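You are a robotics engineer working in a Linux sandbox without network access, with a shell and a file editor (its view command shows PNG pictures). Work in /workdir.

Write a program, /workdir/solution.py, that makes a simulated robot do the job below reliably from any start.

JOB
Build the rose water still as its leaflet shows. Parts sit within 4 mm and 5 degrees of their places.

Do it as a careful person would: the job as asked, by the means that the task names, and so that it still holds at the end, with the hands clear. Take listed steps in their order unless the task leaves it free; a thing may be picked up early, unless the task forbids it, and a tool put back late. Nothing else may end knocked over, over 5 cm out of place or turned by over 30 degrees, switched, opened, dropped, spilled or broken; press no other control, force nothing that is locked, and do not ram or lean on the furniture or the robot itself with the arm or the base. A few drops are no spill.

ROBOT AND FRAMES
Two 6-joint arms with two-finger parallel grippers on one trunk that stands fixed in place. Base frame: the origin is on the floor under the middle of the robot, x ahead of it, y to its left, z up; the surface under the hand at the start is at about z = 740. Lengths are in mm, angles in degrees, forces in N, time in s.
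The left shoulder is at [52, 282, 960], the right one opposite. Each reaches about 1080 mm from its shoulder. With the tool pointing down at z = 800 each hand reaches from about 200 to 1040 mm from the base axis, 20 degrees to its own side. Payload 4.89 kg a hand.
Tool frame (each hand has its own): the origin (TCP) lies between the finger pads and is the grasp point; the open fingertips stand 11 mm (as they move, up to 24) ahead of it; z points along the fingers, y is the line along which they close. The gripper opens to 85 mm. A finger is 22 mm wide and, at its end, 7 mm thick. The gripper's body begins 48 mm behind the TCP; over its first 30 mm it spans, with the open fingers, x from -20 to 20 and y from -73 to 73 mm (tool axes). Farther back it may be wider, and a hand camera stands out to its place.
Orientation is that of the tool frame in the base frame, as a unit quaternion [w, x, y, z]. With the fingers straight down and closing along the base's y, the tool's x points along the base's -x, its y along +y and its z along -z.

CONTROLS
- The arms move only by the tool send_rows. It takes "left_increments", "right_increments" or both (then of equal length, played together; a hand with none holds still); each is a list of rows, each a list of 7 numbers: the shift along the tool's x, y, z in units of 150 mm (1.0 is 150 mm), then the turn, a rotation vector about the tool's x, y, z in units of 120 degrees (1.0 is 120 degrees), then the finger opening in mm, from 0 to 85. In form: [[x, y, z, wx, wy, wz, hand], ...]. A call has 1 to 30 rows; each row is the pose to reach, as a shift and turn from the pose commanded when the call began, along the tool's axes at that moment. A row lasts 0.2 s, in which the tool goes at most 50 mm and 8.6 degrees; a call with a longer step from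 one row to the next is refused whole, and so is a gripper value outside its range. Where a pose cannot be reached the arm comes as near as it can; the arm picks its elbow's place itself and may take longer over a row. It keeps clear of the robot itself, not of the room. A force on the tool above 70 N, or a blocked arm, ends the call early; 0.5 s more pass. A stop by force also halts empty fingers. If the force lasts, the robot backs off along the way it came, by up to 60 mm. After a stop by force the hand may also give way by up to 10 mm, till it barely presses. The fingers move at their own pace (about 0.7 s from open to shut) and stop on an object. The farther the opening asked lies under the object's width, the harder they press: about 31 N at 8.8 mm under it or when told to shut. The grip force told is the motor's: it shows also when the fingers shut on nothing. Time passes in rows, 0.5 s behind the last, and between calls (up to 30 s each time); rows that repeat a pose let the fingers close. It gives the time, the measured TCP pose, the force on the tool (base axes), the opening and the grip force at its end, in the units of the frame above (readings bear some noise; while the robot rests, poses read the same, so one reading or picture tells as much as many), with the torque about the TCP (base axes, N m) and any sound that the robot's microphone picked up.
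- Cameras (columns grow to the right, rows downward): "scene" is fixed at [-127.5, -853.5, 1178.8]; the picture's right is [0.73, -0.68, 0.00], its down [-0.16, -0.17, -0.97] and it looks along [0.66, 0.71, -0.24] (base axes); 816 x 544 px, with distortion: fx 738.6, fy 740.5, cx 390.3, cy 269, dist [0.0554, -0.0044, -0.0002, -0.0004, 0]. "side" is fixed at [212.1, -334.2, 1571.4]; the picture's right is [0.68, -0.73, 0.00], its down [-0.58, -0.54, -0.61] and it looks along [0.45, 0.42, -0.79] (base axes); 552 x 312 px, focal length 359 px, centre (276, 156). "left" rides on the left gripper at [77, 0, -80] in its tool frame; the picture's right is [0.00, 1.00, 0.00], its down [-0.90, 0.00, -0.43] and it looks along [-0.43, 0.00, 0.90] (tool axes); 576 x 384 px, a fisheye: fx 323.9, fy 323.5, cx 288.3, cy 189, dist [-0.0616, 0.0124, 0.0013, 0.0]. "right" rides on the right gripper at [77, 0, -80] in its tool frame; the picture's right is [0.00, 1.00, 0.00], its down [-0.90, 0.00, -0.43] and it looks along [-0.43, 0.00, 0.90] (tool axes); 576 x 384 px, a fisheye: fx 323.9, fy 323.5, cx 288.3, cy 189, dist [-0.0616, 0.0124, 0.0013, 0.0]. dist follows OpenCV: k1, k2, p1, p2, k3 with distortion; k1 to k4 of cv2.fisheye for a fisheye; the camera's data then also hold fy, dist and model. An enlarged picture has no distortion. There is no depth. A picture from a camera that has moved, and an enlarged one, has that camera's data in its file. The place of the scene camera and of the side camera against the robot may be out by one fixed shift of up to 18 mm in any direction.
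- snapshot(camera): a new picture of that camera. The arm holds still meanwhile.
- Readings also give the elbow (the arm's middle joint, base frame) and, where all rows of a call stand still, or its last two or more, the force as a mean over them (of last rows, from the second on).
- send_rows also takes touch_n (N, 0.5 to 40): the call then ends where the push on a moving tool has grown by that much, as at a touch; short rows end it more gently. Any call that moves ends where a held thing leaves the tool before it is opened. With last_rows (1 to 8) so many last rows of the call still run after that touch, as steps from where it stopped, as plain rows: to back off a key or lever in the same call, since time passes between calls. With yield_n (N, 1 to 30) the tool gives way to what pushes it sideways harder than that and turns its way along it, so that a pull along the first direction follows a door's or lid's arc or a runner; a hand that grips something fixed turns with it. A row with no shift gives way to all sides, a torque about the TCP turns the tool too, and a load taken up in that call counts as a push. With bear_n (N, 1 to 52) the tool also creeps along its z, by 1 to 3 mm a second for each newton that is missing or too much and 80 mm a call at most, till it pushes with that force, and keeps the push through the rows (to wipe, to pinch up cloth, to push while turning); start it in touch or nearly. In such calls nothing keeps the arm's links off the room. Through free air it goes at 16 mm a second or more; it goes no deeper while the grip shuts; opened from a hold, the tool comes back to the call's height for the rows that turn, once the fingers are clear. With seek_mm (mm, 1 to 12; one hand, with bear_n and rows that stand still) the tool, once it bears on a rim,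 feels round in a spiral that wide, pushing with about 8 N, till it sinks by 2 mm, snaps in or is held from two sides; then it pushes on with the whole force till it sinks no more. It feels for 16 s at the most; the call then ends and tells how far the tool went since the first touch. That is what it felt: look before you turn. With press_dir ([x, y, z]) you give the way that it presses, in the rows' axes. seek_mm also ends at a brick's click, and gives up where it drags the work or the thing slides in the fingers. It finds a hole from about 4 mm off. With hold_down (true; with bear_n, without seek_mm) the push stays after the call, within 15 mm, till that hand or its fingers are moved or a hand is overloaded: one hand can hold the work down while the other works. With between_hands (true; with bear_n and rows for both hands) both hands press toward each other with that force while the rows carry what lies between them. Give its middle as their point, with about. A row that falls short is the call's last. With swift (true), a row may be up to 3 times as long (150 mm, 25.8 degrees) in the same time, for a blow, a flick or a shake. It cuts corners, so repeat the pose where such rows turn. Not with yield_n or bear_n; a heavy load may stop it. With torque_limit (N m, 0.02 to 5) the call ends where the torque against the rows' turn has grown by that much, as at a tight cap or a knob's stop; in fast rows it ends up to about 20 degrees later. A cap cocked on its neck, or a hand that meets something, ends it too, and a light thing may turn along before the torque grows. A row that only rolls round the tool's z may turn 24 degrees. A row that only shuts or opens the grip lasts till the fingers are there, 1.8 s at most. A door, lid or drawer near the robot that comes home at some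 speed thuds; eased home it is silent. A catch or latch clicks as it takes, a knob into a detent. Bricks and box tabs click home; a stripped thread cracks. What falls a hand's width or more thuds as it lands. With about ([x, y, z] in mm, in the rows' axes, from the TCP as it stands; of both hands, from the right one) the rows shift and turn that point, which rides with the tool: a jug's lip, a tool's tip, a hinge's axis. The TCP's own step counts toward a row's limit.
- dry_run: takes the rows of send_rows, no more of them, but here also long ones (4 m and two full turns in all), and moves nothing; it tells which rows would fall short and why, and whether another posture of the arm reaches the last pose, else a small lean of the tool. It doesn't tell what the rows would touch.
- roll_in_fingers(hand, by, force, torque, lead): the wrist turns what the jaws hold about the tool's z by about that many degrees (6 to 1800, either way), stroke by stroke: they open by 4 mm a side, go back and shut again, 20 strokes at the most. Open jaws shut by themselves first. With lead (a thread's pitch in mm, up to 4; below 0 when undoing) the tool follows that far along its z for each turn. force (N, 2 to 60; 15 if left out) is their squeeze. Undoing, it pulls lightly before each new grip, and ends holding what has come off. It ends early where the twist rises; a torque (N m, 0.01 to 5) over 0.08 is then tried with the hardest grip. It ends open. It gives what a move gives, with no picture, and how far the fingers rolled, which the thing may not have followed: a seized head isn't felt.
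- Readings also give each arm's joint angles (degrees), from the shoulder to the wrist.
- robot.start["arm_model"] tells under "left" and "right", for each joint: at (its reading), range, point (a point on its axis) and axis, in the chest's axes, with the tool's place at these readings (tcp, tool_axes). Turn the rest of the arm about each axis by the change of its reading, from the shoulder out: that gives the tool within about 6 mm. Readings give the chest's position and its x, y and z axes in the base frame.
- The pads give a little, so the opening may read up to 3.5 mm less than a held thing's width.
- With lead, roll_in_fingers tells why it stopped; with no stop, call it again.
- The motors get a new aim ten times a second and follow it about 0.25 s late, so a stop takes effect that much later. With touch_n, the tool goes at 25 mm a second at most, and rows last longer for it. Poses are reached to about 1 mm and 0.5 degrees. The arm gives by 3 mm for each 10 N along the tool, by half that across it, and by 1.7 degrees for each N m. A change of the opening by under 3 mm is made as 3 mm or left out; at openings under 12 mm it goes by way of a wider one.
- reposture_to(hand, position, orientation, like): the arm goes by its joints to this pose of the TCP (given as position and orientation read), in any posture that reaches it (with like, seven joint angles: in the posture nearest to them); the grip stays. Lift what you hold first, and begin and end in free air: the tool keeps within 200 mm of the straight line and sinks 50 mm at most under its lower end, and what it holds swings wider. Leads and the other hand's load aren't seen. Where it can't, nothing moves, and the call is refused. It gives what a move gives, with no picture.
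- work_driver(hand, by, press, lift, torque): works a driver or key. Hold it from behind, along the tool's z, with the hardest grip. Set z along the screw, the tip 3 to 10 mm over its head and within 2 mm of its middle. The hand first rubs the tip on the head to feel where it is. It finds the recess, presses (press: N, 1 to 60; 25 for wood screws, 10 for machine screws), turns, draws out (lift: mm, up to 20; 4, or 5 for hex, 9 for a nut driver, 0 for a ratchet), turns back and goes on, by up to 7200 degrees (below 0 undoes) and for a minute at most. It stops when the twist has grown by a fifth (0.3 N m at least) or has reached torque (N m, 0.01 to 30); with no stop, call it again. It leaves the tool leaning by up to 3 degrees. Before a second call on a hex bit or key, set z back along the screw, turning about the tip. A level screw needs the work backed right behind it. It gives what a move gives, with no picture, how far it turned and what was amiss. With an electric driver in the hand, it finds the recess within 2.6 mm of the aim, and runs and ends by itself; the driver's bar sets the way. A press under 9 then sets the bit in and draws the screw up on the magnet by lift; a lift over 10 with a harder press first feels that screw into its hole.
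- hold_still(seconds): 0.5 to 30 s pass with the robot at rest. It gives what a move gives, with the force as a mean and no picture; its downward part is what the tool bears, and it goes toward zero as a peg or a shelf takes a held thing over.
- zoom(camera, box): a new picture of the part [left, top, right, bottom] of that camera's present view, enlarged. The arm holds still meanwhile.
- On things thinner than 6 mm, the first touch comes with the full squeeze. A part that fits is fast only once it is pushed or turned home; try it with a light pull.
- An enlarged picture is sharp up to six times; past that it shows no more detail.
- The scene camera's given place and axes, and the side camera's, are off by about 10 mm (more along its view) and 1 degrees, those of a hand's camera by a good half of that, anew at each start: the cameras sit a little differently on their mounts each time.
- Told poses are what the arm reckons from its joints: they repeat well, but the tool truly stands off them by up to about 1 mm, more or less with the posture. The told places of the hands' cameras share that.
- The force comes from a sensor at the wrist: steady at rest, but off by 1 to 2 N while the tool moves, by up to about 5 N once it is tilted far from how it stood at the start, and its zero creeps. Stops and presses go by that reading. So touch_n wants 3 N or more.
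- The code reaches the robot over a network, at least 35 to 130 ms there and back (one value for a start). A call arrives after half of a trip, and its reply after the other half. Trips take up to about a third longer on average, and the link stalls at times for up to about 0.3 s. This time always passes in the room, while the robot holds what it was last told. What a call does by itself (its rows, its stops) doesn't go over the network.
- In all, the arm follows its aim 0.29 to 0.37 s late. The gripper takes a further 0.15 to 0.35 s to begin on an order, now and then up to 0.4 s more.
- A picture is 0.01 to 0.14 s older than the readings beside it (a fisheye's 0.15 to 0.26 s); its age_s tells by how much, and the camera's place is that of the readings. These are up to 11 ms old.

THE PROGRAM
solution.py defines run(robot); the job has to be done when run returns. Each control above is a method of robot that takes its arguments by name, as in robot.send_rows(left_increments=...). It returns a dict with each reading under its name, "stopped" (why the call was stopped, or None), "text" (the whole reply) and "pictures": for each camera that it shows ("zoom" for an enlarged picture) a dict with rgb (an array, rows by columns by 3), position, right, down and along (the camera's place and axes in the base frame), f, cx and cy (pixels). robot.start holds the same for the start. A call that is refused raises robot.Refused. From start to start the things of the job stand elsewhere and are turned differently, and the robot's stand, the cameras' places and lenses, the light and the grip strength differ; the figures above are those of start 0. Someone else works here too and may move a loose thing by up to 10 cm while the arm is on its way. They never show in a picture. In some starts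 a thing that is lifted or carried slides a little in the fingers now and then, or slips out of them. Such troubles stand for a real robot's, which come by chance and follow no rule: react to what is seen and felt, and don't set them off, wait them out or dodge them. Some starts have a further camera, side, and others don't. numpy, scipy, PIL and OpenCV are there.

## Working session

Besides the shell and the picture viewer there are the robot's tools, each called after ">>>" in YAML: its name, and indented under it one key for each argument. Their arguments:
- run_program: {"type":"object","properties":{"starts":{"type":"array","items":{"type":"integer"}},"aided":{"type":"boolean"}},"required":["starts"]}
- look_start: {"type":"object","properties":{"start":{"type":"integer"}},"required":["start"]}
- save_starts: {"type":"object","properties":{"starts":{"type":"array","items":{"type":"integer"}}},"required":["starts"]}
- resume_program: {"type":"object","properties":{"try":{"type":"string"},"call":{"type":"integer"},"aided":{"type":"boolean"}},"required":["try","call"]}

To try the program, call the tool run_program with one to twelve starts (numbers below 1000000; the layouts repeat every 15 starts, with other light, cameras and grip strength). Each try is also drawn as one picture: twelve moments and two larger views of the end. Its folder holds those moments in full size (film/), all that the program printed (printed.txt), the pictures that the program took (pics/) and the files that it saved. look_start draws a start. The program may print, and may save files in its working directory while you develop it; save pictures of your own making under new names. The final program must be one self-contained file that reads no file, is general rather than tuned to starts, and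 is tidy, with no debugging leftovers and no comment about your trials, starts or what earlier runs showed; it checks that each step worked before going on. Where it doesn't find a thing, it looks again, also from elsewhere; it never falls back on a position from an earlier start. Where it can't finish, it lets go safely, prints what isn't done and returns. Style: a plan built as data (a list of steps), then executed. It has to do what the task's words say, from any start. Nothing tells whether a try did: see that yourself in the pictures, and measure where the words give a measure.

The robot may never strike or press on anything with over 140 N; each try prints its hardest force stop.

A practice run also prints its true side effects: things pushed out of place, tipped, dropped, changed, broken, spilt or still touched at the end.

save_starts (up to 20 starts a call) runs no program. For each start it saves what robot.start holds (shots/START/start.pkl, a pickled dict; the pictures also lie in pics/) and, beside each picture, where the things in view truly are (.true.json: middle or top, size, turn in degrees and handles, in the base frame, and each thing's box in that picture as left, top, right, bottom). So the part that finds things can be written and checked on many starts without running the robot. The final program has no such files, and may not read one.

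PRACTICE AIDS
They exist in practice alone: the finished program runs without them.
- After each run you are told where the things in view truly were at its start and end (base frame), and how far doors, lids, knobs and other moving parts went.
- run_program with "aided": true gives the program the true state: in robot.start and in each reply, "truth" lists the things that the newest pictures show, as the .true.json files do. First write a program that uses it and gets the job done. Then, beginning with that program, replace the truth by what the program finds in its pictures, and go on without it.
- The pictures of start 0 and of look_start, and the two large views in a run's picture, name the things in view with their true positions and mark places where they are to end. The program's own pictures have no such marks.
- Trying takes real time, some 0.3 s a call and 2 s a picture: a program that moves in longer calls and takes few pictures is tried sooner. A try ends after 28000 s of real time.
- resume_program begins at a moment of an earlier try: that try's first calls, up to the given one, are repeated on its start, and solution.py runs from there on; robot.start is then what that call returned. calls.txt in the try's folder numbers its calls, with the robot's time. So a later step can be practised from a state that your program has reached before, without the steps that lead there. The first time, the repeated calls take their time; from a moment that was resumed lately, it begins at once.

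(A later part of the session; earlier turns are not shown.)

```bash
cd /workdir && cat src/i_job.py
```

```text
# ---------------------------------------------------------------------------------------------------- moving

class Setback(Exception):
    """Something did not go as planned."""


class BadHold(Setback):
    """The held part has to be put down and taken anew."""


def expect(condition, complaint, kind=Setback):
    if not condition:
        raise kind(complaint)


@contextlib.contextmanager
def reported(title):
    """Prints whatever goes wrong in a block and goes on after it, so that the hands are never left in mid-work."""
    try:
        yield
    except Exception as trouble:
        print(f"{title}: {trouble}.")


class Mover:
    """Moves the hands through free air. One works while the other waits at the side."""

    def __init__(self, robot):
        self.robot, self.scene = robot, Scene()
        self.arms = [Arm(robot, hand) for hand in ("left", "right")]

    def move(self, arm, goal):
        if not alike(arm.aim, goal, 1.5, 0.8):
            tools = Space(self.scene).route(arm, goal)
            expect(tools is not None, f"no free way for the {arm.hand} hand", BadHold)
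            arrived = arm.follow(tools, Arm.STEADY if arm.load else Arm.FAST)
            self.check_hold(arm)
            expect(arrived, f"the {arm.hand} hand was stopped on its way")

    def park(self, arm):
        self.move(arm, downward(450, 650 * arm.linkage.side, 1100))

    def travel(self, arm, goal):
        for other in self.arms:
            if other is not arm:
                self.park(other)
        self.move(arm, goal)

    def hover(self, arm, tool):
        """The pose, back along the fingers, from which the hand comes to a tool pose."""
        tools = backed(tool, HOVERS)
        fine = (arm.linkage.solve(tools)[1] > 5) & (Space(self.scene).arm_room(arm, tools) > 2)
        return tools[np.argmax(fine) if fine.any() else -1]

    def check_hold(self, arm):
        if arm.load and arm.width < arm.opening + 2:
            name = arm.load.name
            self.scene.last_seen[name], arm.load = arm.tool @ arm.load.frame, None
            raise Setback(f"the {name} slipped out of the fingers")


# ---------------------------------------------------------------------------------------------------- looking

SURVEY_HEIGHT = 1090.0
# Where the left hand looks over the table from (x, y, yaw, lean); the right hand mirrors it.
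STATIONS = [(480, 420, 0, 0), (760, 440, 10, 0), (700, 150, 90, 0), (560, 250, -10, 25), (720, 330, -90, 0),
            (780, 110, -10, 0), (470, 100, 0, -5)]
MORE_STATIONS = [(420, 260, 20, -15), (600, 500, 60, 0), (880, 420, 10, 15), (880, 200, -10, 15), (620, 20, 45, 0),
                 (600, 300, -50, 0)]
# How a hand may be turned to look at a spot, and the line of sight that passes its fingers.
LOOKOUTS = np.array([downward(0, 0, 0, yaw, lean) for lean in (0, 15, -15, 30, 45)
                     for yaw in (0, 30, -30, 60, -60, 90, -90)])
SIGHT = unit([-0.25, 0, 0.97])
PAD_BOX = [168, 144, 408, 384]
# Ever greater spreads by which a part may have shifted and turned between the pads, in the tool's axes.
SLIDES = (0.8, 0.3, 0.8, 0.4, 1, 0.4), (2, 0.4, 2.5, 1.5, 4, 1), (4, 0.5, 5, 3, 12, 2), (7, 0.5, 9, 0.5, 3, 0.5)
# How well the edges in a close view have to support a thing that is expected there, the best of the ways in which
# it may rest, and a mere guess.
EXPECTED, CONVINCING, SURE = 0.28, 0.37, 0.48


class Watcher(Mover):
    """Finds things with the hand cameras."""

    def __init__(self, robot):
        super().__init__(robot)
        self.cameras = {arm: Camera(robot.start["pictures"][arm.hand], arm) for arm in self.arms}

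    def zoom(self, arm, box):
        return View(self.robot.zoom(camera=arm.hand, box=box)["pictures"]["zoom"], arm)

    def close_view(self, arm, things):
        """An enlarged picture that holds the (shape, frame) things."""
        arm.rest()
        self.check_hold(arm)
        camera = self.cameras[arm].at(arm.tool)
        at = camera.project(np.vstack([carry(frame, shape.points[::7]) for shape, frame in things]))
        at = np.clip(at, 0, camera.size)
        size = np.clip(np.ptp(at, axis=0).max() + 50, 96, camera.size.min())
        corner = np.clip((at.min(axis=0) + at.max(axis=0) - size) / 2, 0, camera.size - size)
        return self.zoom(arm, [int(edge) for edge in (*corner, *(corner + size))])

    def visits(self, arm, tools):
        """Stops at each of some poses that the hand gets to."""
        for tool in tools:
            with contextlib.suppress(Setback):
                self.travel(arm, tool)
                yield tool

    def wide_views(self, arm, tools):
        return [Wide(self.robot.snapshot(camera=arm.hand)["pictures"][arm.hand], arm, arm.load)
                for _ in self.visits(arm, tools)]

    def tour(self, arm, stations):
        side = arm.linkage.side
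        tools = np.array([downward(x, y * side, SURVEY_HEIGHT, yaw * side, lean) for x, y, yaw, lean in stations])
        fine = (arm.linkage.solve(tools)[1] > 3) & (Space(self.scene).room(arm, tools) > 20)
        return self.wide_views(arm, tools[fine])

    def nearer_first(self, point):
        return sorted(self.arms, key=lambda arm: -arm.linkage.side * point[1])

    def lookouts(self, name, point, distance, count):
        """An arm and some poses from which its camera sees a point of a thing from different sides."""
        tools = shifted(LOOKOUTS, point - carry(LOOKOUTS, [CAMERA + distance * SIGHT])[:, 0])
        tools, space = tools[~Space(self.scene, name).unseen(point, tools)], Space(self.scene)
        for arm in self.nearer_first(point) if len(tools) else []:
            fine = tools[(arm.linkage.solve(tools)[1] > PLAY) & (space.room(arm, tools) > 20)]
            if len(fine) >= count:
                return arm, fine[scattered(carry(fine, [CAMERA])[:, 0], count)]
        return None, []

    def survey(self):
        """Finds the kit, and with it how the cameras sit on the hands."""
        scene, wide, pads = self.scene, [], []
        for arm in self.arms:
            arm.glide(shifted(arm.aim, max(SURVEY_HEIGHT - arm.aim[2, 3], 0) * UP))
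        for arm in self.arms:
            wide += self.tour(arm, STATIONS)
            for opening in (50, 20):
                arm.set_opening(opening)
                pads.append(self.zoom(arm, PAD_BOX))
            arm.set_opening(85)
            calibrate_on_pads(arm, [view for view in wide + pads if view.arm is arm])
        for names, least in (["base"], 0.12), (LAID_OUT, 0.3):
            scene.search(wide, names, least)
            scene.calibrate(self.arms, wide)
        scene.search(wide, LAID_OUT, 0.24)
        scene.search(wide, ["leaflet"], 0.1)
        for part in STANDS:
            scene.add_stand(wide, part)
        scene.map_clutter(wide)
        for name in ["base", *GRIPS]:
            with contextlib.suppress(Setback):
                if name not in scene.frames:
                    self.locate(name, wide)
        scene.laid_out = dict(scene.frames)

    def inspect(self, name, guesses):
        """Takes close looks from two sides at a spot where a thing may be, and gives the best fit of some guesses."""
        shape, others, first = SHAPES[name], self.scene.placed(name), guesses[0]
        top = [*bulk(name, first), carry(first, shape.points)[:, 2].max()]
        arm, tools = self.lookouts(name, top, 150 + 1.6 * shape.radius, 2)
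        views = [self.close_view(arm, [(shape, guess) for guess in guesses]) for _ in self.visits(arm, tools)]
        if not views:
            return Fit(first, 0.0, 0)
        fits = [best_fit(shape, guess, views, others, [loose_spread(name, guess, size, size, 1) for size in (3, 8)])
                for guess in guesses]
        fits.sort(key=lambda found: -found.support)
        if name != "base":
            fits = [climb(shape, found, views, others) for found in fits[:4]]
        return max(fits, key=lambda found: found.support)

    def search_rounds(self, name, views):
        """Ever more views in which to look for a thing, each time with the area to search."""
        last = self.scene.last_seen.get(name, np.eye(4))[:3, 3]
        if views:
            yield views, AREA
        elif name in self.scene.last_seen:
            views = self.wide_views(*self.lookouts(name, [*last[:2], self.scene.table + 30], 340, 5))
            if views:
                yield views, (last[:2] - 200, last[:2] + 200)
        for stations, arm in itertools.product((MORE_STATIONS, STATIONS), self.nearer_first(last)):
            views = [*views[-14:], *self.tour(arm, stations)]
            yield views, AREA

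    def likely_spots(self, name, views):
        """Ever more spots where a thing may be, each with the views that show it and some guesses of its frame."""
        scene = self.scene
        masked = scene.placed(name, *STANDS.get(name, ())[:1])
        for views, area in self.search_rounds(name, views):
            finds = scene.finds(Evidence(views, masked, scene.table, area), [name])
            frames = np.array([find.frame for find in finds if find.quality > 0.06])
            for _ in range(3):
                if len(frames):
                    spots = np.array([bulk(name, frame) for frame in frames])
                    near = np.linalg.norm(spots - spots[0], axis=1) < 25
                    yield views, [*frames[near][:8], *scene.frames_at(name, spots[0])]
                    frames = frames[~near]

    def locate(self, name, views=(), hints=()):
        """Looks closely at the frames hinted at, and then at each likely spot, till a thing is found."""
        for views, guesses in itertools.chain([((), [hint]) for hint in hints], self.likely_spots(name, views)):
            found = self.inspect(name, guesses)
            if found.support > (EXPECTED if name == "base" else CONVINCING if views else SURE):
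                self.scene.put(name, found.frame)
                if name in STANDS:
                    self.scene.add_stand(views, name)
                self.scene.clear_clutter()
                return
        raise Setback(f"the {name} is nowhere to be seen")

    def sight(self, name, view, spreads, load=(), riders=()):
        """Notes exactly where a thing stands, if the view shows it. Its height is known better than a view tells."""
        frame, others = self.scene.frames[name], [*self.scene.placed(name), *load]
        found = best_fit(SHAPES[name], frame, [view], others, spreads, riders=riders)
        if found.support > EXPECTED:
            self.scene.put(name, shifted(found.frame, (frame - found.frame)[2, 3] * UP))
        return found.support > EXPECTED

    def sight_part(self, arm, name, shift):
        """Takes a close look at a loose part."""
        frame = self.scene.frames[name]
        spreads = [loose_spread(name, frame, size, size, 1) for size in (1.5, shift)]
        if not self.sight(name, self.close_view(arm, [(SHAPES[name], frame)]), spreads):
            self.scene.forget(name)
            raise Setback(f"the {name} is not where it was seen")

    def sight_load(self, arm, *beside):
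        """Notes how the held part sits in the fingers, from a view that also holds the things beside. Gives the view
        and whether it showed the part."""
        view = self.close_view(arm, [*held(arm.load, arm.tool), *beside])
        pads = backed(view.tool, PAD_DEPTH - fingertip(arm.width))
        found = best_fit(*held(arm.load, view.tool)[0], [view], self.scene.placed(), SLIDES, pads)
        if found.support > EXPECTED:
            arm.load = arm.load._replace(frame=inverse(view.tool) @ found.frame)
        return view, found.support > EXPECTED

    def sight_seats(self, arm, step, view):
        """Notes exactly where the still and the step's seats are."""
        scene, load = self.scene, held(arm.load, view.tool)
        if not self.sight("base", view, [(1, 1, 1, 0, 0, 0.4), (5, 5, 1, 0, 0, 3)], load, scene.riders()):
            scene.last_seen["base"] = scene.frames["base"]
            self.locate("base")
            raise Setback("the still was not where it had been seen")
        for seat in {joint.seat for joint in step.joints} - {"base"}:
            self.sight(seat, view, [(0.7, 0.7, 1, 0, 0, 0)], load)

    def misfit(self, name, found):
        """How far above its place a fit shows a fitted part. One that is elsewhere counts as lost."""
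        off = (carry(found.frame, [SHAPES[name].middle]) - carry(self.scene.frames[name], [SHAPES[name].middle]))[0]
        if found.support < CONVINCING or np.hypot(*off[:2]) > 5 or off[2] < -4:
            self.scene.forget(name)
            raise Setback(f"the {name} is not in its place")
        return off[2]

    def sight_fitted(self, arm, name):
        """Looks whether a part is in its place, and tells how far above it."""
        shape, frame = SHAPES[name], self.scene.frames[name]
        spreads = (0.7, 0.7, 0.7, 0.5, 0.5, 0), (2, 2, 3, 4, 4, 0)
        found = best_fit(shape, frame, [self.close_view(arm, [(shape, frame)])], self.scene.placed(name), spreads)
        if found.support < CONVINCING or apart(shape, frame, found.frame) > 3.5:
            second = self.inspect(name, [frame, shifted(frame, 8 * UP)])
            found = second if second.count else found
        return self.misfit(name, found)

    def review(self):
        """Looks whether the uppermost parts are still in their places, since something may have fallen on them."""
        fitted = self.scene.fitted
        seats = [joint.seat for step in PLAN if step.part in fitted for joint in step.joints]
        for name in fitted[-3:]:
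            if name not in seats:
                found = self.inspect(name, [self.scene.frames[name]])
                if found.count > 100:
                    self.misfit(name, found)

    def vantage(self, arm, step, hover):
        """The pose near the hover from which the camera sees most of the step's seats."""
        scene = self.scene
        offsets = np.array(list(itertools.product((0, -25, 25, -50, 50), (0, -25, 25, -50, 50), (0, 20))), float)
        tools = shifted(hover, offsets)
        fine = (arm.linkage.solve(tools)[1] > 5) & (Space(scene).room(arm, tools) > 10)
        fine[0] = True
        counts = np.ones((len(tools), len(step.joints)))
        for i, (j, joint) in itertools.product(np.flatnonzero(fine), enumerate(step.joints)):
            frame = scene.frames[joint.seat]
            points = self.cameras[arm].at(tools[i]).outline(SHAPES[joint.seat], frame, scene.placed(joint.seat))[0]
            counts[i, j] += np.sum(np.linalg.norm(points - carry(frame, [joint.seat_point]), axis=1) < 55)
        scores = (counts / counts.max(axis=0)).min(axis=1) - np.linalg.norm(offsets, axis=1) / 200
        return tools[np.argmax(np.where(fine, scores, -np.inf))]


# ---------------------------------------------------------------------------------------------------- the job

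TRIES = 12
# How far above its place a part may be felt and still count as seated. A look may be off by twice as much.
SEATED = 1.5
# The push at which a part is taken to bear, the most that the grip passes on, and the push that sends a part home.
TOUCH_FORCE, GRIP_FORCE, HOME_FORCE = 8.0, 16.0, 47.0


class Builder(Watcher):
    """Takes the parts up and fits them."""

    def grasp(self, arm, name, grip):
        arm.set_opening(grip.width - 10)
        expect(-4 < arm.width - grip.width < 2.5, f"the fingers did not close on the {name} as they should")

    def pick(self, name, option):
        arm, scene, hold = option.arm, self.scene, option.turn @ option.grip.tool
        planned = scene.frames[name] @ hold
        opening = Space(scene, name).opening(planned, option.grip.width)
        arm.set_opening(opening)
        self.travel(arm, self.hover(arm, planned))
        self.sight_part(arm, name, 6)
        expect(alike(planned, scene.frames[name] @ hold, 8, 8), f"the {name} has moved")
        above = self.hover(arm, scene.frames[name] @ hold)
        try:
            expect(arm.glide(above) and arm.feel(scene.frames[name] @ hold), f"the hand met something by the {name}")
            self.sight_part(arm, name, 4)
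            if not alike(arm.aim, scene.frames[name] @ hold, 1.2, 1.5):
                expect(arm.feel(scene.frames[name] @ hold), f"the hand met something by the {name}")
            self.grasp(arm, name, option.grip)
        except Setback:
            arm.set_opening(opening)
            arm.glide(above, Arm.SLOW)
            if name in scene.frames:
                scene.forget(name)
            raise
        arm.load = Load(name, inverse(hold), scene.frames.pop(name))
        lifted = arm.glide(shifted(arm.aim, Space(scene).lift(name, arm.load.origin) * UP), Arm.SLOW)
        self.check_hold(arm)
        expect(lifted, f"the {name} does not come free")

    def hand_over(self, giver, handover):
        """Passes the held part to the other hand."""
        name, taker = giver.load.name, handover.arm
        self.travel(giver, handover.frame @ inverse(giver.load.frame))
        self.sight_load(giver)
        tool = giver.tool @ giver.load.frame @ handover.grip.tool
        opening = handover.grip.width + 2 * FINGER_GAPS[0]
        taker.set_opening(opening)
        self.move(taker, aside(taker, tool)[1])
        leaver = taker
        try:
            expect(taker.glide(aside(taker, tool)[0]) and taker.feel(tool), f"the hand met something by the {name}")
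            self.grasp(taker, name, handover.grip)
            leaver, giver.load, taker.load = giver, None, giver.load._replace(frame=inverse(handover.grip.tool))
        finally:
            leaver.set_opening(opening)
            for way_out in aside(leaver, leaver.aim):
                leaver.glide(way_out, Arm.SLOW)

    def orient(self, arm, frames):
        """Of some frames for the held part, and of its turns that look the same, those that suit the arm best."""
        name, grip, space = arm.load.name, Grip(inverse(arm.load.frame), arm.width, 0), Space(self.scene)
        ways = [(space.options(name, frame, [(arm, grip)])[0], frame) for frame in frames]
        option, frame = min(ways, key=lambda way: way[0].cost)
        expect(np.isfinite(option.cost), f"the {name} cannot be put there as it is held", BadHold)
        return frame, option.turn

    def lower(self, arm, frame, slack):
        """Lowers the held part into a frame till it bears, and tells how far above the frame it stopped."""
        tool = frame @ inverse(arm.load.frame)
        arm.feel(shifted(tool, -slack * UP), 2.0, TOUCH_FORCE, shifted(tool, (arm.aim - tool)[2, 3] * UP))
        arm.let_off()
        self.check_hold(arm)
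        return arm.tool[2, 3] - tool[2, 3]

    def release(self, arm, frame):
        opening = Space(self.scene).opening(arm.tool, arm.width + 1)
        self.scene.put(arm.load.name, frame)
        arm.load = None
        arm.set_opening(opening)
        arm.glide(self.hover(arm, arm.aim), Arm.SLOW)

    def put_down(self, arm, frames):
        """Puts the held part down in the handiest of some frames. It may roll, so it has to be looked for anew."""
        name, frame = arm.load.name, np.matmul(*self.orient(arm, shifted(np.array(frames), DROP * UP)))
        above = shifted(frame, (Space(self.scene).lift(name, frame) + 8) * UP)
        self.travel(arm, above @ inverse(arm.load.frame))
        self.sight_load(arm)
        self.move(arm, above @ inverse(arm.load.frame))
        self.lower(arm, frame, DROP + 10)
        self.release(arm, shifted(frame, -DROP * UP))
        self.scene.forget(name)

    def put_away(self, arm):
        """Puts the held part down on the table, or else back where it came from."""
        try:
            self.put_down(arm, resting_places(self.scene, arm.load.name))
        except BadHold:
            self.put_down(arm, [arm.load.origin])

    def insert(self, arm, step):
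        """Fits the held part to the still and lets go. Tells how far short of its place it stands."""
        scene, name = self.scene, step.part
        goal, about = self.orient(arm, [scene.goal(step)])
        lift = Space(scene).lift(name, goal @ about) * UP

        def hover():
            return shifted(scene.goal(step) @ about, lift) @ inverse(arm.load.frame)

        for _ in range(3):
            before = hover()
            self.travel(arm, self.vantage(arm, step, before))
            view, shown = self.sight_load(arm, (SHAPES[name], scene.goal(step)))
            expect(shown, f"the {name} sits askew in the fingers", BadHold)
            self.sight_seats(arm, step, view)
            if alike(before, hover(), 4, 4):
                break
        self.move(arm, hover())
        short = self.lower(arm, scene.goal(step) @ about, 6)
        home = arm.tool[2, 3] - short
        if abs(short - step.depth - 0.5) < 2:
            arm.seek(TOUCH_FORCE, 4)
            short = arm.tool[2, 3] - home
        if not -5 < short < step.depth - 1.5:
            arm.glide(hover(), Arm.SLOW)
            raise Setback(f"the {name} did not meet its seat as it should")
        if short > SEATED:
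            arm.press(home, GRIP_FORCE)
            self.check_hold(arm)
        short = arm.tool[2, 3] - home
        self.release(arm, scene.goal(step) @ about)
        scene.fitted.append(name)
        return short

    def push_home(self, arm, name, short):
        """Presses with the fingertips on the top of a part that stands short of its place; tells how short it stays."""
        start, axes = arm.aim, arm.aim[:3, :3]
        arm.set_opening(GRIPS[name][0].width - 11)
        top = carry(self.scene.frames[name], [SHAPES[name].points[:, 2].max() * UP])[0]
        corner = (-11 * np.clip(axes[2, 0] / 0.1, -1, 1), 0, fingertip(arm.opening))
        tool = pose(top - axes @ corner, axes)
        above = shifted(tool, (short + 8) * UP)
        if arm.feel(above):
            arm.feel(shifted(tool, -4 * UP), 2.0, TOUCH_FORCE)
            arm.let_off()
            if arm.tool[2, 3] - tool[2, 3] > SEATED:
                arm.press(tool[2, 3] - 4, HOME_FORCE)
            short = arm.tool[2, 3] - tool[2, 3]
            arm.glide(above, Arm.SLOW)
        arm.glide(start, Arm.SLOW)
        return short

    def secure(self, arm, name, short):
        """Sees to it that a part that was let go so far short of its place ends in its place."""
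        above = arm.aim
        for _ in range(3):
            felt_home = False
            if short > SEATED:
                self.travel(arm, above)
                felt_home = abs(self.push_home(arm, name, short)) < 2
            short = self.sight_fitted(arm, name)
            if short < 2 * SEATED or felt_home:
                return
        self.scene.forget(name)
        raise Setback(f"the {name} does not go home")

    def take(self, step):
        """Takes the step's part up. Gives the arm that can fit it, or None where it was only brought to a stopover."""
        for variation in (min(self.scene.doubt, 1), 0.7, 1, 1, 1):
            move = plan_move(self.scene, self.arms, step.part, self.scene.goal(step), variation)
            if np.isfinite(move.cost):
                break
        else:
            self.scene.forget(step.part)
            raise Setback(f"the {step.part} cannot be reached")
        arm = move.pick.arm
        self.pick(step.part, move.pick)
        for handover in move.handovers:
            self.hand_over(arm, handover)
            arm = handover.arm
        if move.stopover is None:
            return arm
        self.put_down(arm, [move.stopover])
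        return None

    def recover(self, step):
        """Finds the step's part again, which may also have fallen into its place."""
        scene, name, goal = self.scene, step.part, self.scene.goal(step)
        hints = [scene.last_seen[name]] if name in scene.last_seen else []
        hints += [seat for last in hints for seat in (goal, scene.laid_out.get(name, last))
                  if 1 < apart(SHAPES[name], last, seat) < 80]
        self.locate(name, hints=hints)
        if any(alike(goal @ about, scene.frames[name], 2.5, 9) for about in SYMMETRY[name]):
            scene.put(name, goal)
            scene.fitted.append(name)
        elif hints and np.linalg.norm((hints[0] - scene.frames["base"])[:2, 3]) < 220:
            self.review()

    def advance(self, step):
        """Does what is next to do for a step: finds its part, or takes and fits it."""
        if "base" not in self.scene.frames:
            self.locate("base")
        arm = next((arm for arm in self.arms if arm.load), None)
        if not arm and step.part not in self.scene.frames:
            self.recover(step)
        if step.part not in self.scene.fitted:
            arm = arm or self.take(step)
        try:
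            if arm:
                self.secure(arm, step.part, self.insert(arm, step))
        except Setback as setback:
            if arm.load and (isinstance(setback, BadHold) or self.scene.doubt):
                self.put_away(arm)
            raise

    def to_do(self):
        return [step for step in PLAN if step.part not in self.scene.fitted]

    def build(self):
        """Works through the plan. A step is tried again after a setback, with ever more variation."""
        self.survey()
        tries = Counter()
        while self.to_do():
            step = self.to_do()[0]
            tries[step.part] += 1
            expect(tries[step.part] <= TRIES, f"the {step.part} could not be fitted")
            self.scene.doubt = max(tries[step.part] - 3, 0) / 2
            with reported("Setback"):
                self.advance(step)

    def withdraw(self):
        """Puts down what the hands still hold and takes them out of the way."""
        for arm in self.arms:
            with reported("While withdrawing"):
                if arm.load:
                    self.put_away(arm)
                self.park(arm)


def run(robot):
    builder = Builder(robot)
    with reported("Cannot go on"):
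        builder.build()
    builder.withdraw()
    left = [step.part for step in builder.to_do()]
    print(f"Not fitted: {', '.join(left)}." if left else "The still is built.")
```

```bash
cd /workdir && cat src/a_head.py src/c_arm.py src/e_kit.py
```

```text
"""Build the rose water still with two arms, guided by the hand cameras.

Lengths are in mm. Angles are in degrees unless a name says otherwise. A pose is a 4 x 4 matrix in the base frame.
"""
import contextlib
import copy
import functools
import itertools
from collections import Counter, namedtuple

import cv2
import numpy as np
from scipy import ndimage, optimize
from scipy.spatial import cKDTree
from scipy.spatial.transform import Rotation


class Arm:
    """Drives one arm and keeps track of its commanded pose."""

    FAST, STEADY, SLOW = (44.0, 8.0), (28.0, 6.0), (10.0, 2.5)

    def __init__(self, robot, hand):
        self.robot, self.hand = robot, hand
        self.linkage = Linkage(robot.start, hand)
        self.reading = robot.start
        self.aim = self.tool
        self.opening = 85.0
        self.mount = np.eye(4)
        self.load = None

    @property
    def tool(self):
        w, x, y, z = self.reading[self.hand + "_orientation"]
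        return pose(self.reading[self.hand + "_position"], Rotation.from_quat([x, y, z, w]).as_matrix())

    @property
    def width(self):
        return float(np.clip(self.reading[self.hand + "_width"], 0, 85))

    @property
    def force(self):
        return np.array(self.reading[self.hand + "_contact_force"], float)

    def play(self, tools, rest, **options):
        """Plays the poses as the rows of one call and tells whether it ran to its end."""
        steps = inverse(self.aim) @ tools
        rows = np.column_stack([steps[:, :3, 3] / 150, turn_vector(steps[:, :3, :3]) / 120,
                                np.full(len(steps), self.opening)]).tolist()
        self.reading = self.robot.send_rows(**{self.hand + "_increments": rows + rows[-1:] * rest}, **options)
        self.aim = self.tool if self.reading["stopped"] else tools[-1]
        return not self.reading["stopped"]

    def send(self, tools):
        """Plays the poses in free air, makes up a small miss, and tells whether the hand got to the last of them."""
        goal = tools[-1]
        for _ in range(2):
            if not self.play(tools, 2):
                return False
            if not self.is_at(goal, 1.2, 0.7):
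                self.rest()
            if self.is_at(goal, 2.0, 1.0) or not self.is_at(goal, 15.0, 5.0):
                break
            tools = sweep(self.aim, goal, 5.0, 2.0)
        return self.is_at(goal, 3.5, 1.5)

    def rest(self):
        self.reading = self.robot.hold_still(seconds=0.6)
        self.aim = self.tool

    def is_at(self, tool, distance, angle):
        return alike(tool, self.tool, distance, angle)

    def follow(self, tools, pace):
        """Goes along closely spaced poses, starting and ending gently."""
        tools = np.concatenate([self.aim[None], tools])
        steps = inverse(tools[:-1]) @ tools[1:]
        cost = np.maximum(np.linalg.norm(steps[:, :3, 3], axis=1) / pace[0],
                          np.linalg.norm(turn_vector(steps[:, :3, :3]), axis=1) / pace[1])
        done = np.concatenate([[0], np.cumsum(cost + 1e-6)])
        calls = int(np.ceil(done[-1] / 22))
        for call in range(calls):
            speeds = next(s for s in map(self.ramp, itertools.count(1)) if s.sum() >= done[-1] / calls)
            at = np.interp((call + np.cumsum(speeds) / speeds.sum()) * done[-1] / calls, done, np.arange(len(done)))
            index = np.minimum(at.astype(int), len(steps) - 1)
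            share = (at - index)[:, None]
            part = pose(share * steps[index, :3, 3], turn(share * turn_vector(steps[index, :3, :3])))
            if not self.send(tools[index] @ part):
                return False
        return True

    @staticmethod
    def ramp(count):
        rows = np.arange(count)
        return np.minimum(0.3 * (1 + np.minimum(rows, rows[::-1])), 1)

    def glide(self, tool, pace=STEADY):
        return self.follow(sweep(self.aim, tool), pace)

    def feel(self, tool, step=4.0, force=4.0, start=None):
        """Goes straight to a pose but stops at a touch; tells whether it got there."""
        tools = sweep(self.aim if start is None else start, tool, step, 2.0)
        return all(self.play(tools[i:i + 28], 1, touch_n=force) for i in range(0, len(tools), 28))

    def press(self, height, force):
        """Pushes straight down, ever harder, till the TCP is at a height or the force is reached, and lets off."""
        idle = self.force
        while self.tool[2, 3] > height and (self.force - idle)[2] < force and self.tool[2, 3] - self.aim[2, 3] < force:
            give = np.clip(0.12 * (self.force - idle), -1, 1)
            if not self.play(shifted(self.aim, (give[0], give[1], -2.0))[None], 1):
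                break
        self.let_off()

    def seek(self, force, reach):
        """Feels round for a hole while it pushes straight down."""
        self.play(self.aim[None], 2, bear_n=force, seek_mm=reach, press_dir=(-self.aim[2, :3]).tolist())
        self.rest()

    def let_off(self):
        """Takes the aim back to where the hand stands."""
        lead = self.tool[:3, 3] - self.aim[:3, 3]
        if np.linalg.norm(lead) > 1:
            self.play(sweep(self.aim, shifted(self.aim, lead), 6.0), 1)

    def set_opening(self, opening):
        opening = float(np.clip(opening, 0, 85))
        if opening != self.opening:
            self.opening = opening
            self.play(self.aim[None], 3)



# ---------------------------------------------------------------------------------------------------- the kit

BURNER, RING = pose((-62, 0, 0)), pose((68, 0, 0))
RISER, OUTLET = pose((-65, 0, 0)), pose((65, 0, 0))
SHELF_FACES = np.eye(4), pose(8 * UP, turn([0, 180, 0]))
PLATE_TOP = 14
PLATE = Slab("teal", (-125, -65, 2), (125, 65, PLATE_TOP), rounding=3.0)


def socket(height):
    """The profile of a neck that takes an end of the swan neck."""
    return [(11.4, height), (9.1, height), (7.3, height - 2), (7.3, height - 15, SOFT), (0, height - 15)]


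def mouth(height):
    """The profile of the wide mouth of the boiler and of the column."""
    return [(28.4, height), (27.5, height, SOFT), (25.8, height - 2)]


def foot(radius, height=0):
    return [(radius - 1, height, SOFT), (radius, height + 1, SOFT)]


def leaflet_solids():
    face = pose((0, -97, 0), turn([60.3, 0, 0]))
    lines = [((u - 1.2, 13, 0), (u + 1.2, 274, 0.1)) for u in range(-200, 201, 100)]
    lines += [((-200, v - 1.2, 0), (200, v + 1.2, 0.1)) for v in (13, 100, 187, 274)]
    return [Slab("paper", (-210, 4, -3), (210, 305, 0), face),
            Slab("paper", (-210, 0, -3), (210, 270, 0), pose((0, 96, 0), turn([99.5, 0, 0])), edged=False),
            Slab("paper", (107, 29, 0), (195, 76, 0.1), face, rounding=2.0),
            *[Slab("paper", low, high, face, rounding=2.0) for low, high in lines]]


SHAPES = {
    "base": Shape([
        PLATE,
        Lathe("dark", [(52, 14), (52, 36), (46.3, 36), (43.4, 33), (43.4, 28.3), (0, 28.3)], BURNER),
        Lathe("brass", [(26, 14), (25.2, 14), (25.3, 20), (22.4, 20), (20.6, 18), (20.6, 14), (20, 14)], RING),
        *[Lathe("brass", [(6.5, 14), (6.5, 100), (4, 100, SOFT), (4, 114, SOFT), (2.5, 116), (0, 116)], post)
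          for post in pose([(68, -48, 0), (68, 48, 0)])]]),
    "boiler": Shape([Lathe("copper", [(0, 0), (41.5, 0, SOFT), (42.8, 1.5, SOFT), (42.8, 35.8), (28.4, 50), *mouth(65),
                                      (25.8, 50, SOFT), (40, 36, SOFT), (40, 3, SOFT), (0, 3)])]),
    "column": Shape([Lathe("copper", [(19.5, 0), *foot(25.2), (25.2, 8, SOFT), (28.4, 8), *mouth(48), (25.8, 14),
                                      (19.5, 14), (19.5, 0)])]),
    "dome": Shape([Lathe("copper", [(0, 0), *foot(25.2), (25.2, 8, SOFT), (28.4, 8, SOFT), (29.1, 17, SOFT),
                                    (28.3, 26, SOFT), (24.5, 31.5, SOFT), (19, 38, SOFT), (11.4, 43), *socket(58)])]),
    "basket": Shape([Lathe("mesh", [(0, 0), *foot(24.6), (24.6, 24), (22.8, 24), (22.8, 16)]),
                     Lathe("pink", [(22.8, 16), (0, 16)]),
                     Lathe("mesh", [(2.4, 16), (2.4, 37, SOFT), (7, 37, SOFT), (7, 49, SOFT), (6, 50), (0, 50)])]),
    "flask": Shape([Lathe("glass", [(0, 0), (20, 0, SOFT), (20, 12.5), (20, 28.3), (19.9, 36), (18.1, 36),
                                    (10.5, 45, SOFT), (10.4, 55), (8, 55), (8, 45)])]),
    "funnel": Shape([Lathe("pink", [(4.3, 0), *foot(7.1), (7.1, 12, SOFT), (11, 12, SOFT), (11.2, 14, SOFT), (17, 22),
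                                    (17, 30), (14.8, 30), (14.8, 22), (4.3, 13.5, SOFT), (4.3, 0)])]),
    "shelf": Shape([Slab("dark", (-27, -60, 0), (27, 60, 8), rounding=8.0),
                    *[hoop("dark", radius, 8, face @ pose((0, y, 0)))
                      for radius, y in ((18.6, 0), (4.6, -48), (4.6, 48)) for face in SHELF_FACES]]),
    "cup": Shape([Lathe("brass", [(0, 0), *foot(18), (18, 6, SOFT), *foot(28.4, 6), (28.4, 56), (25.7, 56),
                                  (25.7, 10, SOFT), (0, 10)])]),
    "coil": Shape([Lathe("copper", [(0, 0), (3.5, 0, SOFT), (3.5, 20, SOFT), (13, 20, SOFT), (13, 23)]),
                   Lathe("copper", [(19.5, 27), (19.5, 60)]), Lathe("copper", [(19, 61), (14, 61)]),
                   Lathe("copper", [(0, 67), (11.4, 67), *socket(84)])]),
    "neck": Shape([
        Lathe("copper", [(0, -11), (6.8, -11, SOFT), (6.8, 0)], RISER),
        Lathe("brass", [(6.8, 0), (10.4, 0), (10.4, 5), (9, 5)], RISER),
        Lathe("copper", [(9, 5), (9, 35), (5, 35), (3, 33), (3, 10, SOFT), (0, 10)], RISER),
        Lathe("copper", [(0, -19), (6.8, -19, SOFT), (6.8, -8)], OUTLET),
        Lathe("brass", [(6.8, -8), (10.4, -8), (10.4, -3), (5.5, -3)], OUTLET),
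        *pipe("copper", 5.6, [(-56, 19.7), (-1.5, 28.3), (62, 22), (65, 17), (65, -3)])]),
    "thermometer": Shape([
        Lathe("steel", [(0, 0), (1, 0, SOFT), (2.5, 2, SOFT), (2.5, 36, SOFT), (6, 36), (6, 40, SOFT), (15, 40, SOFT),
                        (16, 41), (16, 51), (15, 52, SOFT), (14, 52), (0, 52)])], spacing=2.0),
    "neck block": Shape([Slab("wood", (-100, -22, 0), (100, 22, 42), rounding=2.0),
                         Lathe("wood", [(15, 42), (15, 50), (0, 50)], pose((-80, 0, 0)))]),
    "coil block": Shape([Slab("wood", (-55, -22, 0), (55, 22, 42), rounding=2.0)]),
    "shelf rest": Shape([Slab("wood", (-22, -50, 0), (22, 50, 12), edged=False)]),
    "leaflet": Shape(leaflet_solids(), spacing=8.0),
}

ROUND = spin(np.arange(0, 360, 15))
SYMMETRY = dict.fromkeys(["boiler", "column", "dome", "basket", "flask", "funnel", "cup", "coil", "thermometer"], ROUND)
SYMMETRY["shelf"] = np.array([face @ spin(yaw) for face in SHELF_FACES for yaw in (0, 180)])
SYMMETRY["neck"] = np.eye(4)[None]

Rest = namedtuple("Rest", "frame yaws")


def resting(name, tilt=0, step=360, span=(0, 360), lift=0):
    """A way for a thing to rest on the table, tilted about its x axis, and the turns in which to look for it."""
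    tilted = pose(rotation=turn([tilt, 0, 0]))
    lowest = carry(tilted, SHAPES[name].points)[:, 2].min() if tilt else 0
    return Rest(shifted(tilted, (lift - lowest) * UP), np.arange(*span, step))


# How the things are laid out, and how else a part may come to lie.
LAID_OUT = {name: resting(name) for name in ("boiler", "column", "dome", "basket", "flask", "funnel", "cup")}
LAID_OUT.update({
    "base": resting("base", step=10),
    "leaflet": resting("leaflet", step=5, span=(-135, -44)),
    "neck": resting("neck", step=10, lift=50),
    "coil": resting("coil", lift=22),
    "shelf": resting("shelf", step=10, span=(0, 180), lift=12),
    "thermometer": resting("thermometer", 71, step=20)})
FALLEN = {name: [resting(name, tilt, step=360 if tilt == 180 else 20) for tilt in tilts] for name, tilts in {
    "boiler": [90], "column": [90, 180], "dome": [90, 116], "basket": [90], "flask": [90], "funnel": [90, 66, 180],
    "cup": [90, 180], "coil": [90], "neck": [90, -90], "thermometer": [90, 180]}.items()}
FALLEN["shelf"] = [resting("shelf", step=10, span=(0, 180))]

# What some parts are laid out on: the stand, where the part sits on it, and how the stand may be turned under it.
STANDS = {"neck": ("neck block", (-15, 0, 50), [0]), "shelf": ("shelf rest", (0, 0, 12), [0]),
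          "coil": ("coil block", (-28, 0, 22), range(0, 360, 15))}

Grip = namedtuple("Grip", "tool width cost")
LEANS = 0, 15, -15, 30, -30, 45, -45, 60, -60, 75, -75, 90
PAD_DEPTH = 7.0


def grips(width, low, leans=LEANS, site=np.eye(4), cost=0.0):
    """Grips across the z axis of a site on a part, leaning about the closing line, with the pads' ends at a height."""
    found = []
    for lean in leans:
        rise = low + 5 + (PAD_DEPTH - 5) * np.cos(np.radians(lean)) + 6 * abs(np.sin(np.radians(lean)))
        tool = site @ pose(rise * UP, turn([0, 180 - lean, 0])) @ pose((PAD_DEPTH - fingertip(width)) * UP)
        found.append(Grip(tool, width, cost + abs(lean) / 100))
    return found


def foot_grips(width, low, height):
    """Grips from the side of a part's foot, for a part of this height that has fallen."""
    return grips(width, low, (45, -45, 60, -60, 75, -75), pose(height * UP, turn([180, 0, 0])))


def end_grips(length):
    """Grips on both ends of a part that lies too close to something to be taken by its sides."""
    return [grips(length, -PAD_DEPTH, [0], pose(length / 2 * UP, turn([about, 0, 0])), 3)[0] for about in (90, -90)]


def pipe_grips(x, z, slope, about, leans, cost):
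    """Grips from all round on a spot of the swan neck's pipe. Those from the side may be shallow."""
    ways = [(roll, -10) for roll in range(-90, 91, 15)] + [(roll, -4.5) for roll in (-90, -75, 75, 90)]
    return [grip for roll, low in ways for grip in
            grips(11.4, low, leans, pose((x, 0, z), turn([0, -slope, 0]) @ turn([roll, 0, 0])) @ spin(about),
                  cost + abs(roll) / 60 + (low + 10) / 8)]


GRIPS = {
    "boiler": grips(56.8, 51.5) + end_grips(65),
    "column": grips(56.8, 26) + foot_grips(56.8, 20, 48) + end_grips(48),
    "dome": grips(22.8, 44.5) + grips(58.0, 10, cost=3) + foot_grips(58.0, 32, 58),
    "basket": grips(14.0, 37.5) + grips(49.2, 3, cost=3) + foot_grips(49.2, 27, 50),
    "flask": grips(20.8, 45.5) + grips(40.0, 14, cost=3) + foot_grips(40.0, 24, 55) + end_grips(55),
    "funnel": grips(34.0, 17) + foot_grips(14.2, 20, 30) + foot_grips(34.0, 0, 30),
    "shelf": [grip for low, y, cost in [(-4, 0, 0), (2.5, 0, 1), (2.5, 30, 4), (2.5, -30, 4)]
              for grip in grips(54.0, low, LEANS[:9], pose((0, y, 0)) @ spin(90), cost)],
    "cup": grips(56.8, 32) + foot_grips(56.8, 28, 56) + end_grips(56),
    "coil": grips(22.8, 68.5) + grips(39.0, 35, cost=3) + foot_grips(39.0, 30, 84),
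    "neck": (pipe_grips(-5, 27.5, 0, 0, LEANS[:5], 0) + pipe_grips(-5, 27.5, 0, 180, LEANS[:5], 0) +
             pipe_grips(-28, 24.1, 9, 0, (20, 35), 1) + pipe_grips(30, 25.2, -5.7, 180, (20, 35), 1)),
    "thermometer": (grips(32.0, 36, (40, 50, 60, 70)) + grips(32.0, 36, (-40, -55, -70, 80, 90), cost=2) +
                    foot_grips(32.0, 2.5, 52) + grips(5.0, 11, (70, -70, 90, -90), cost=4)),
}

# The leaflet's steps. The part goes so deep into its seats; then, in each joint, a point of the part lies on a point
# of a thing that is already in place.
Joint = namedtuple("Joint", "point seat seat_point")
Step = namedtuple("Step", "part depth joints")
PLAN = [
    Step("boiler", 8, [Joint((0, 0, 0), "base", (-62, 0, 28))]),
    Step("flask", 6, [Joint((0, 0, 0), "base", (68, 0, 14))]),
    Step("column", 8, [Joint((0, 0, 8), "boiler", (0, 0, 65))]),
    Step("funnel", 12, [Joint((0, 0, 12), "flask", (0, 0, 55))]),
    Step("basket", 37, [Joint((0, 0, 0), "column", (0, 0, 11))]),
    Step("dome", 8, [Joint((0, 0, 8), "column", (0, 0, 48))]),
    Step("shelf", 16, [Joint((0, -48, 0), "base", (68, -48, 100)), Joint((0, 48, 0), "base", (68, 48, 100))]),
    Step("cup", 6, [Joint((0, 0, 6.7), "shelf", (0, 0, 8))]),
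    Step("coil", 20, [Joint((0, 0, 20.3), "cup", (0, 0, 10))]),
    Step("neck", 11, [Joint((-65, 0, 0), "dome", (0, 0, 58)), Joint((65, 0, -8), "coil", (0, 0, 84))]),
    Step("thermometer", 34, [Joint((0, 0, 34), "neck", (-65, 0, 35))]),
]
```

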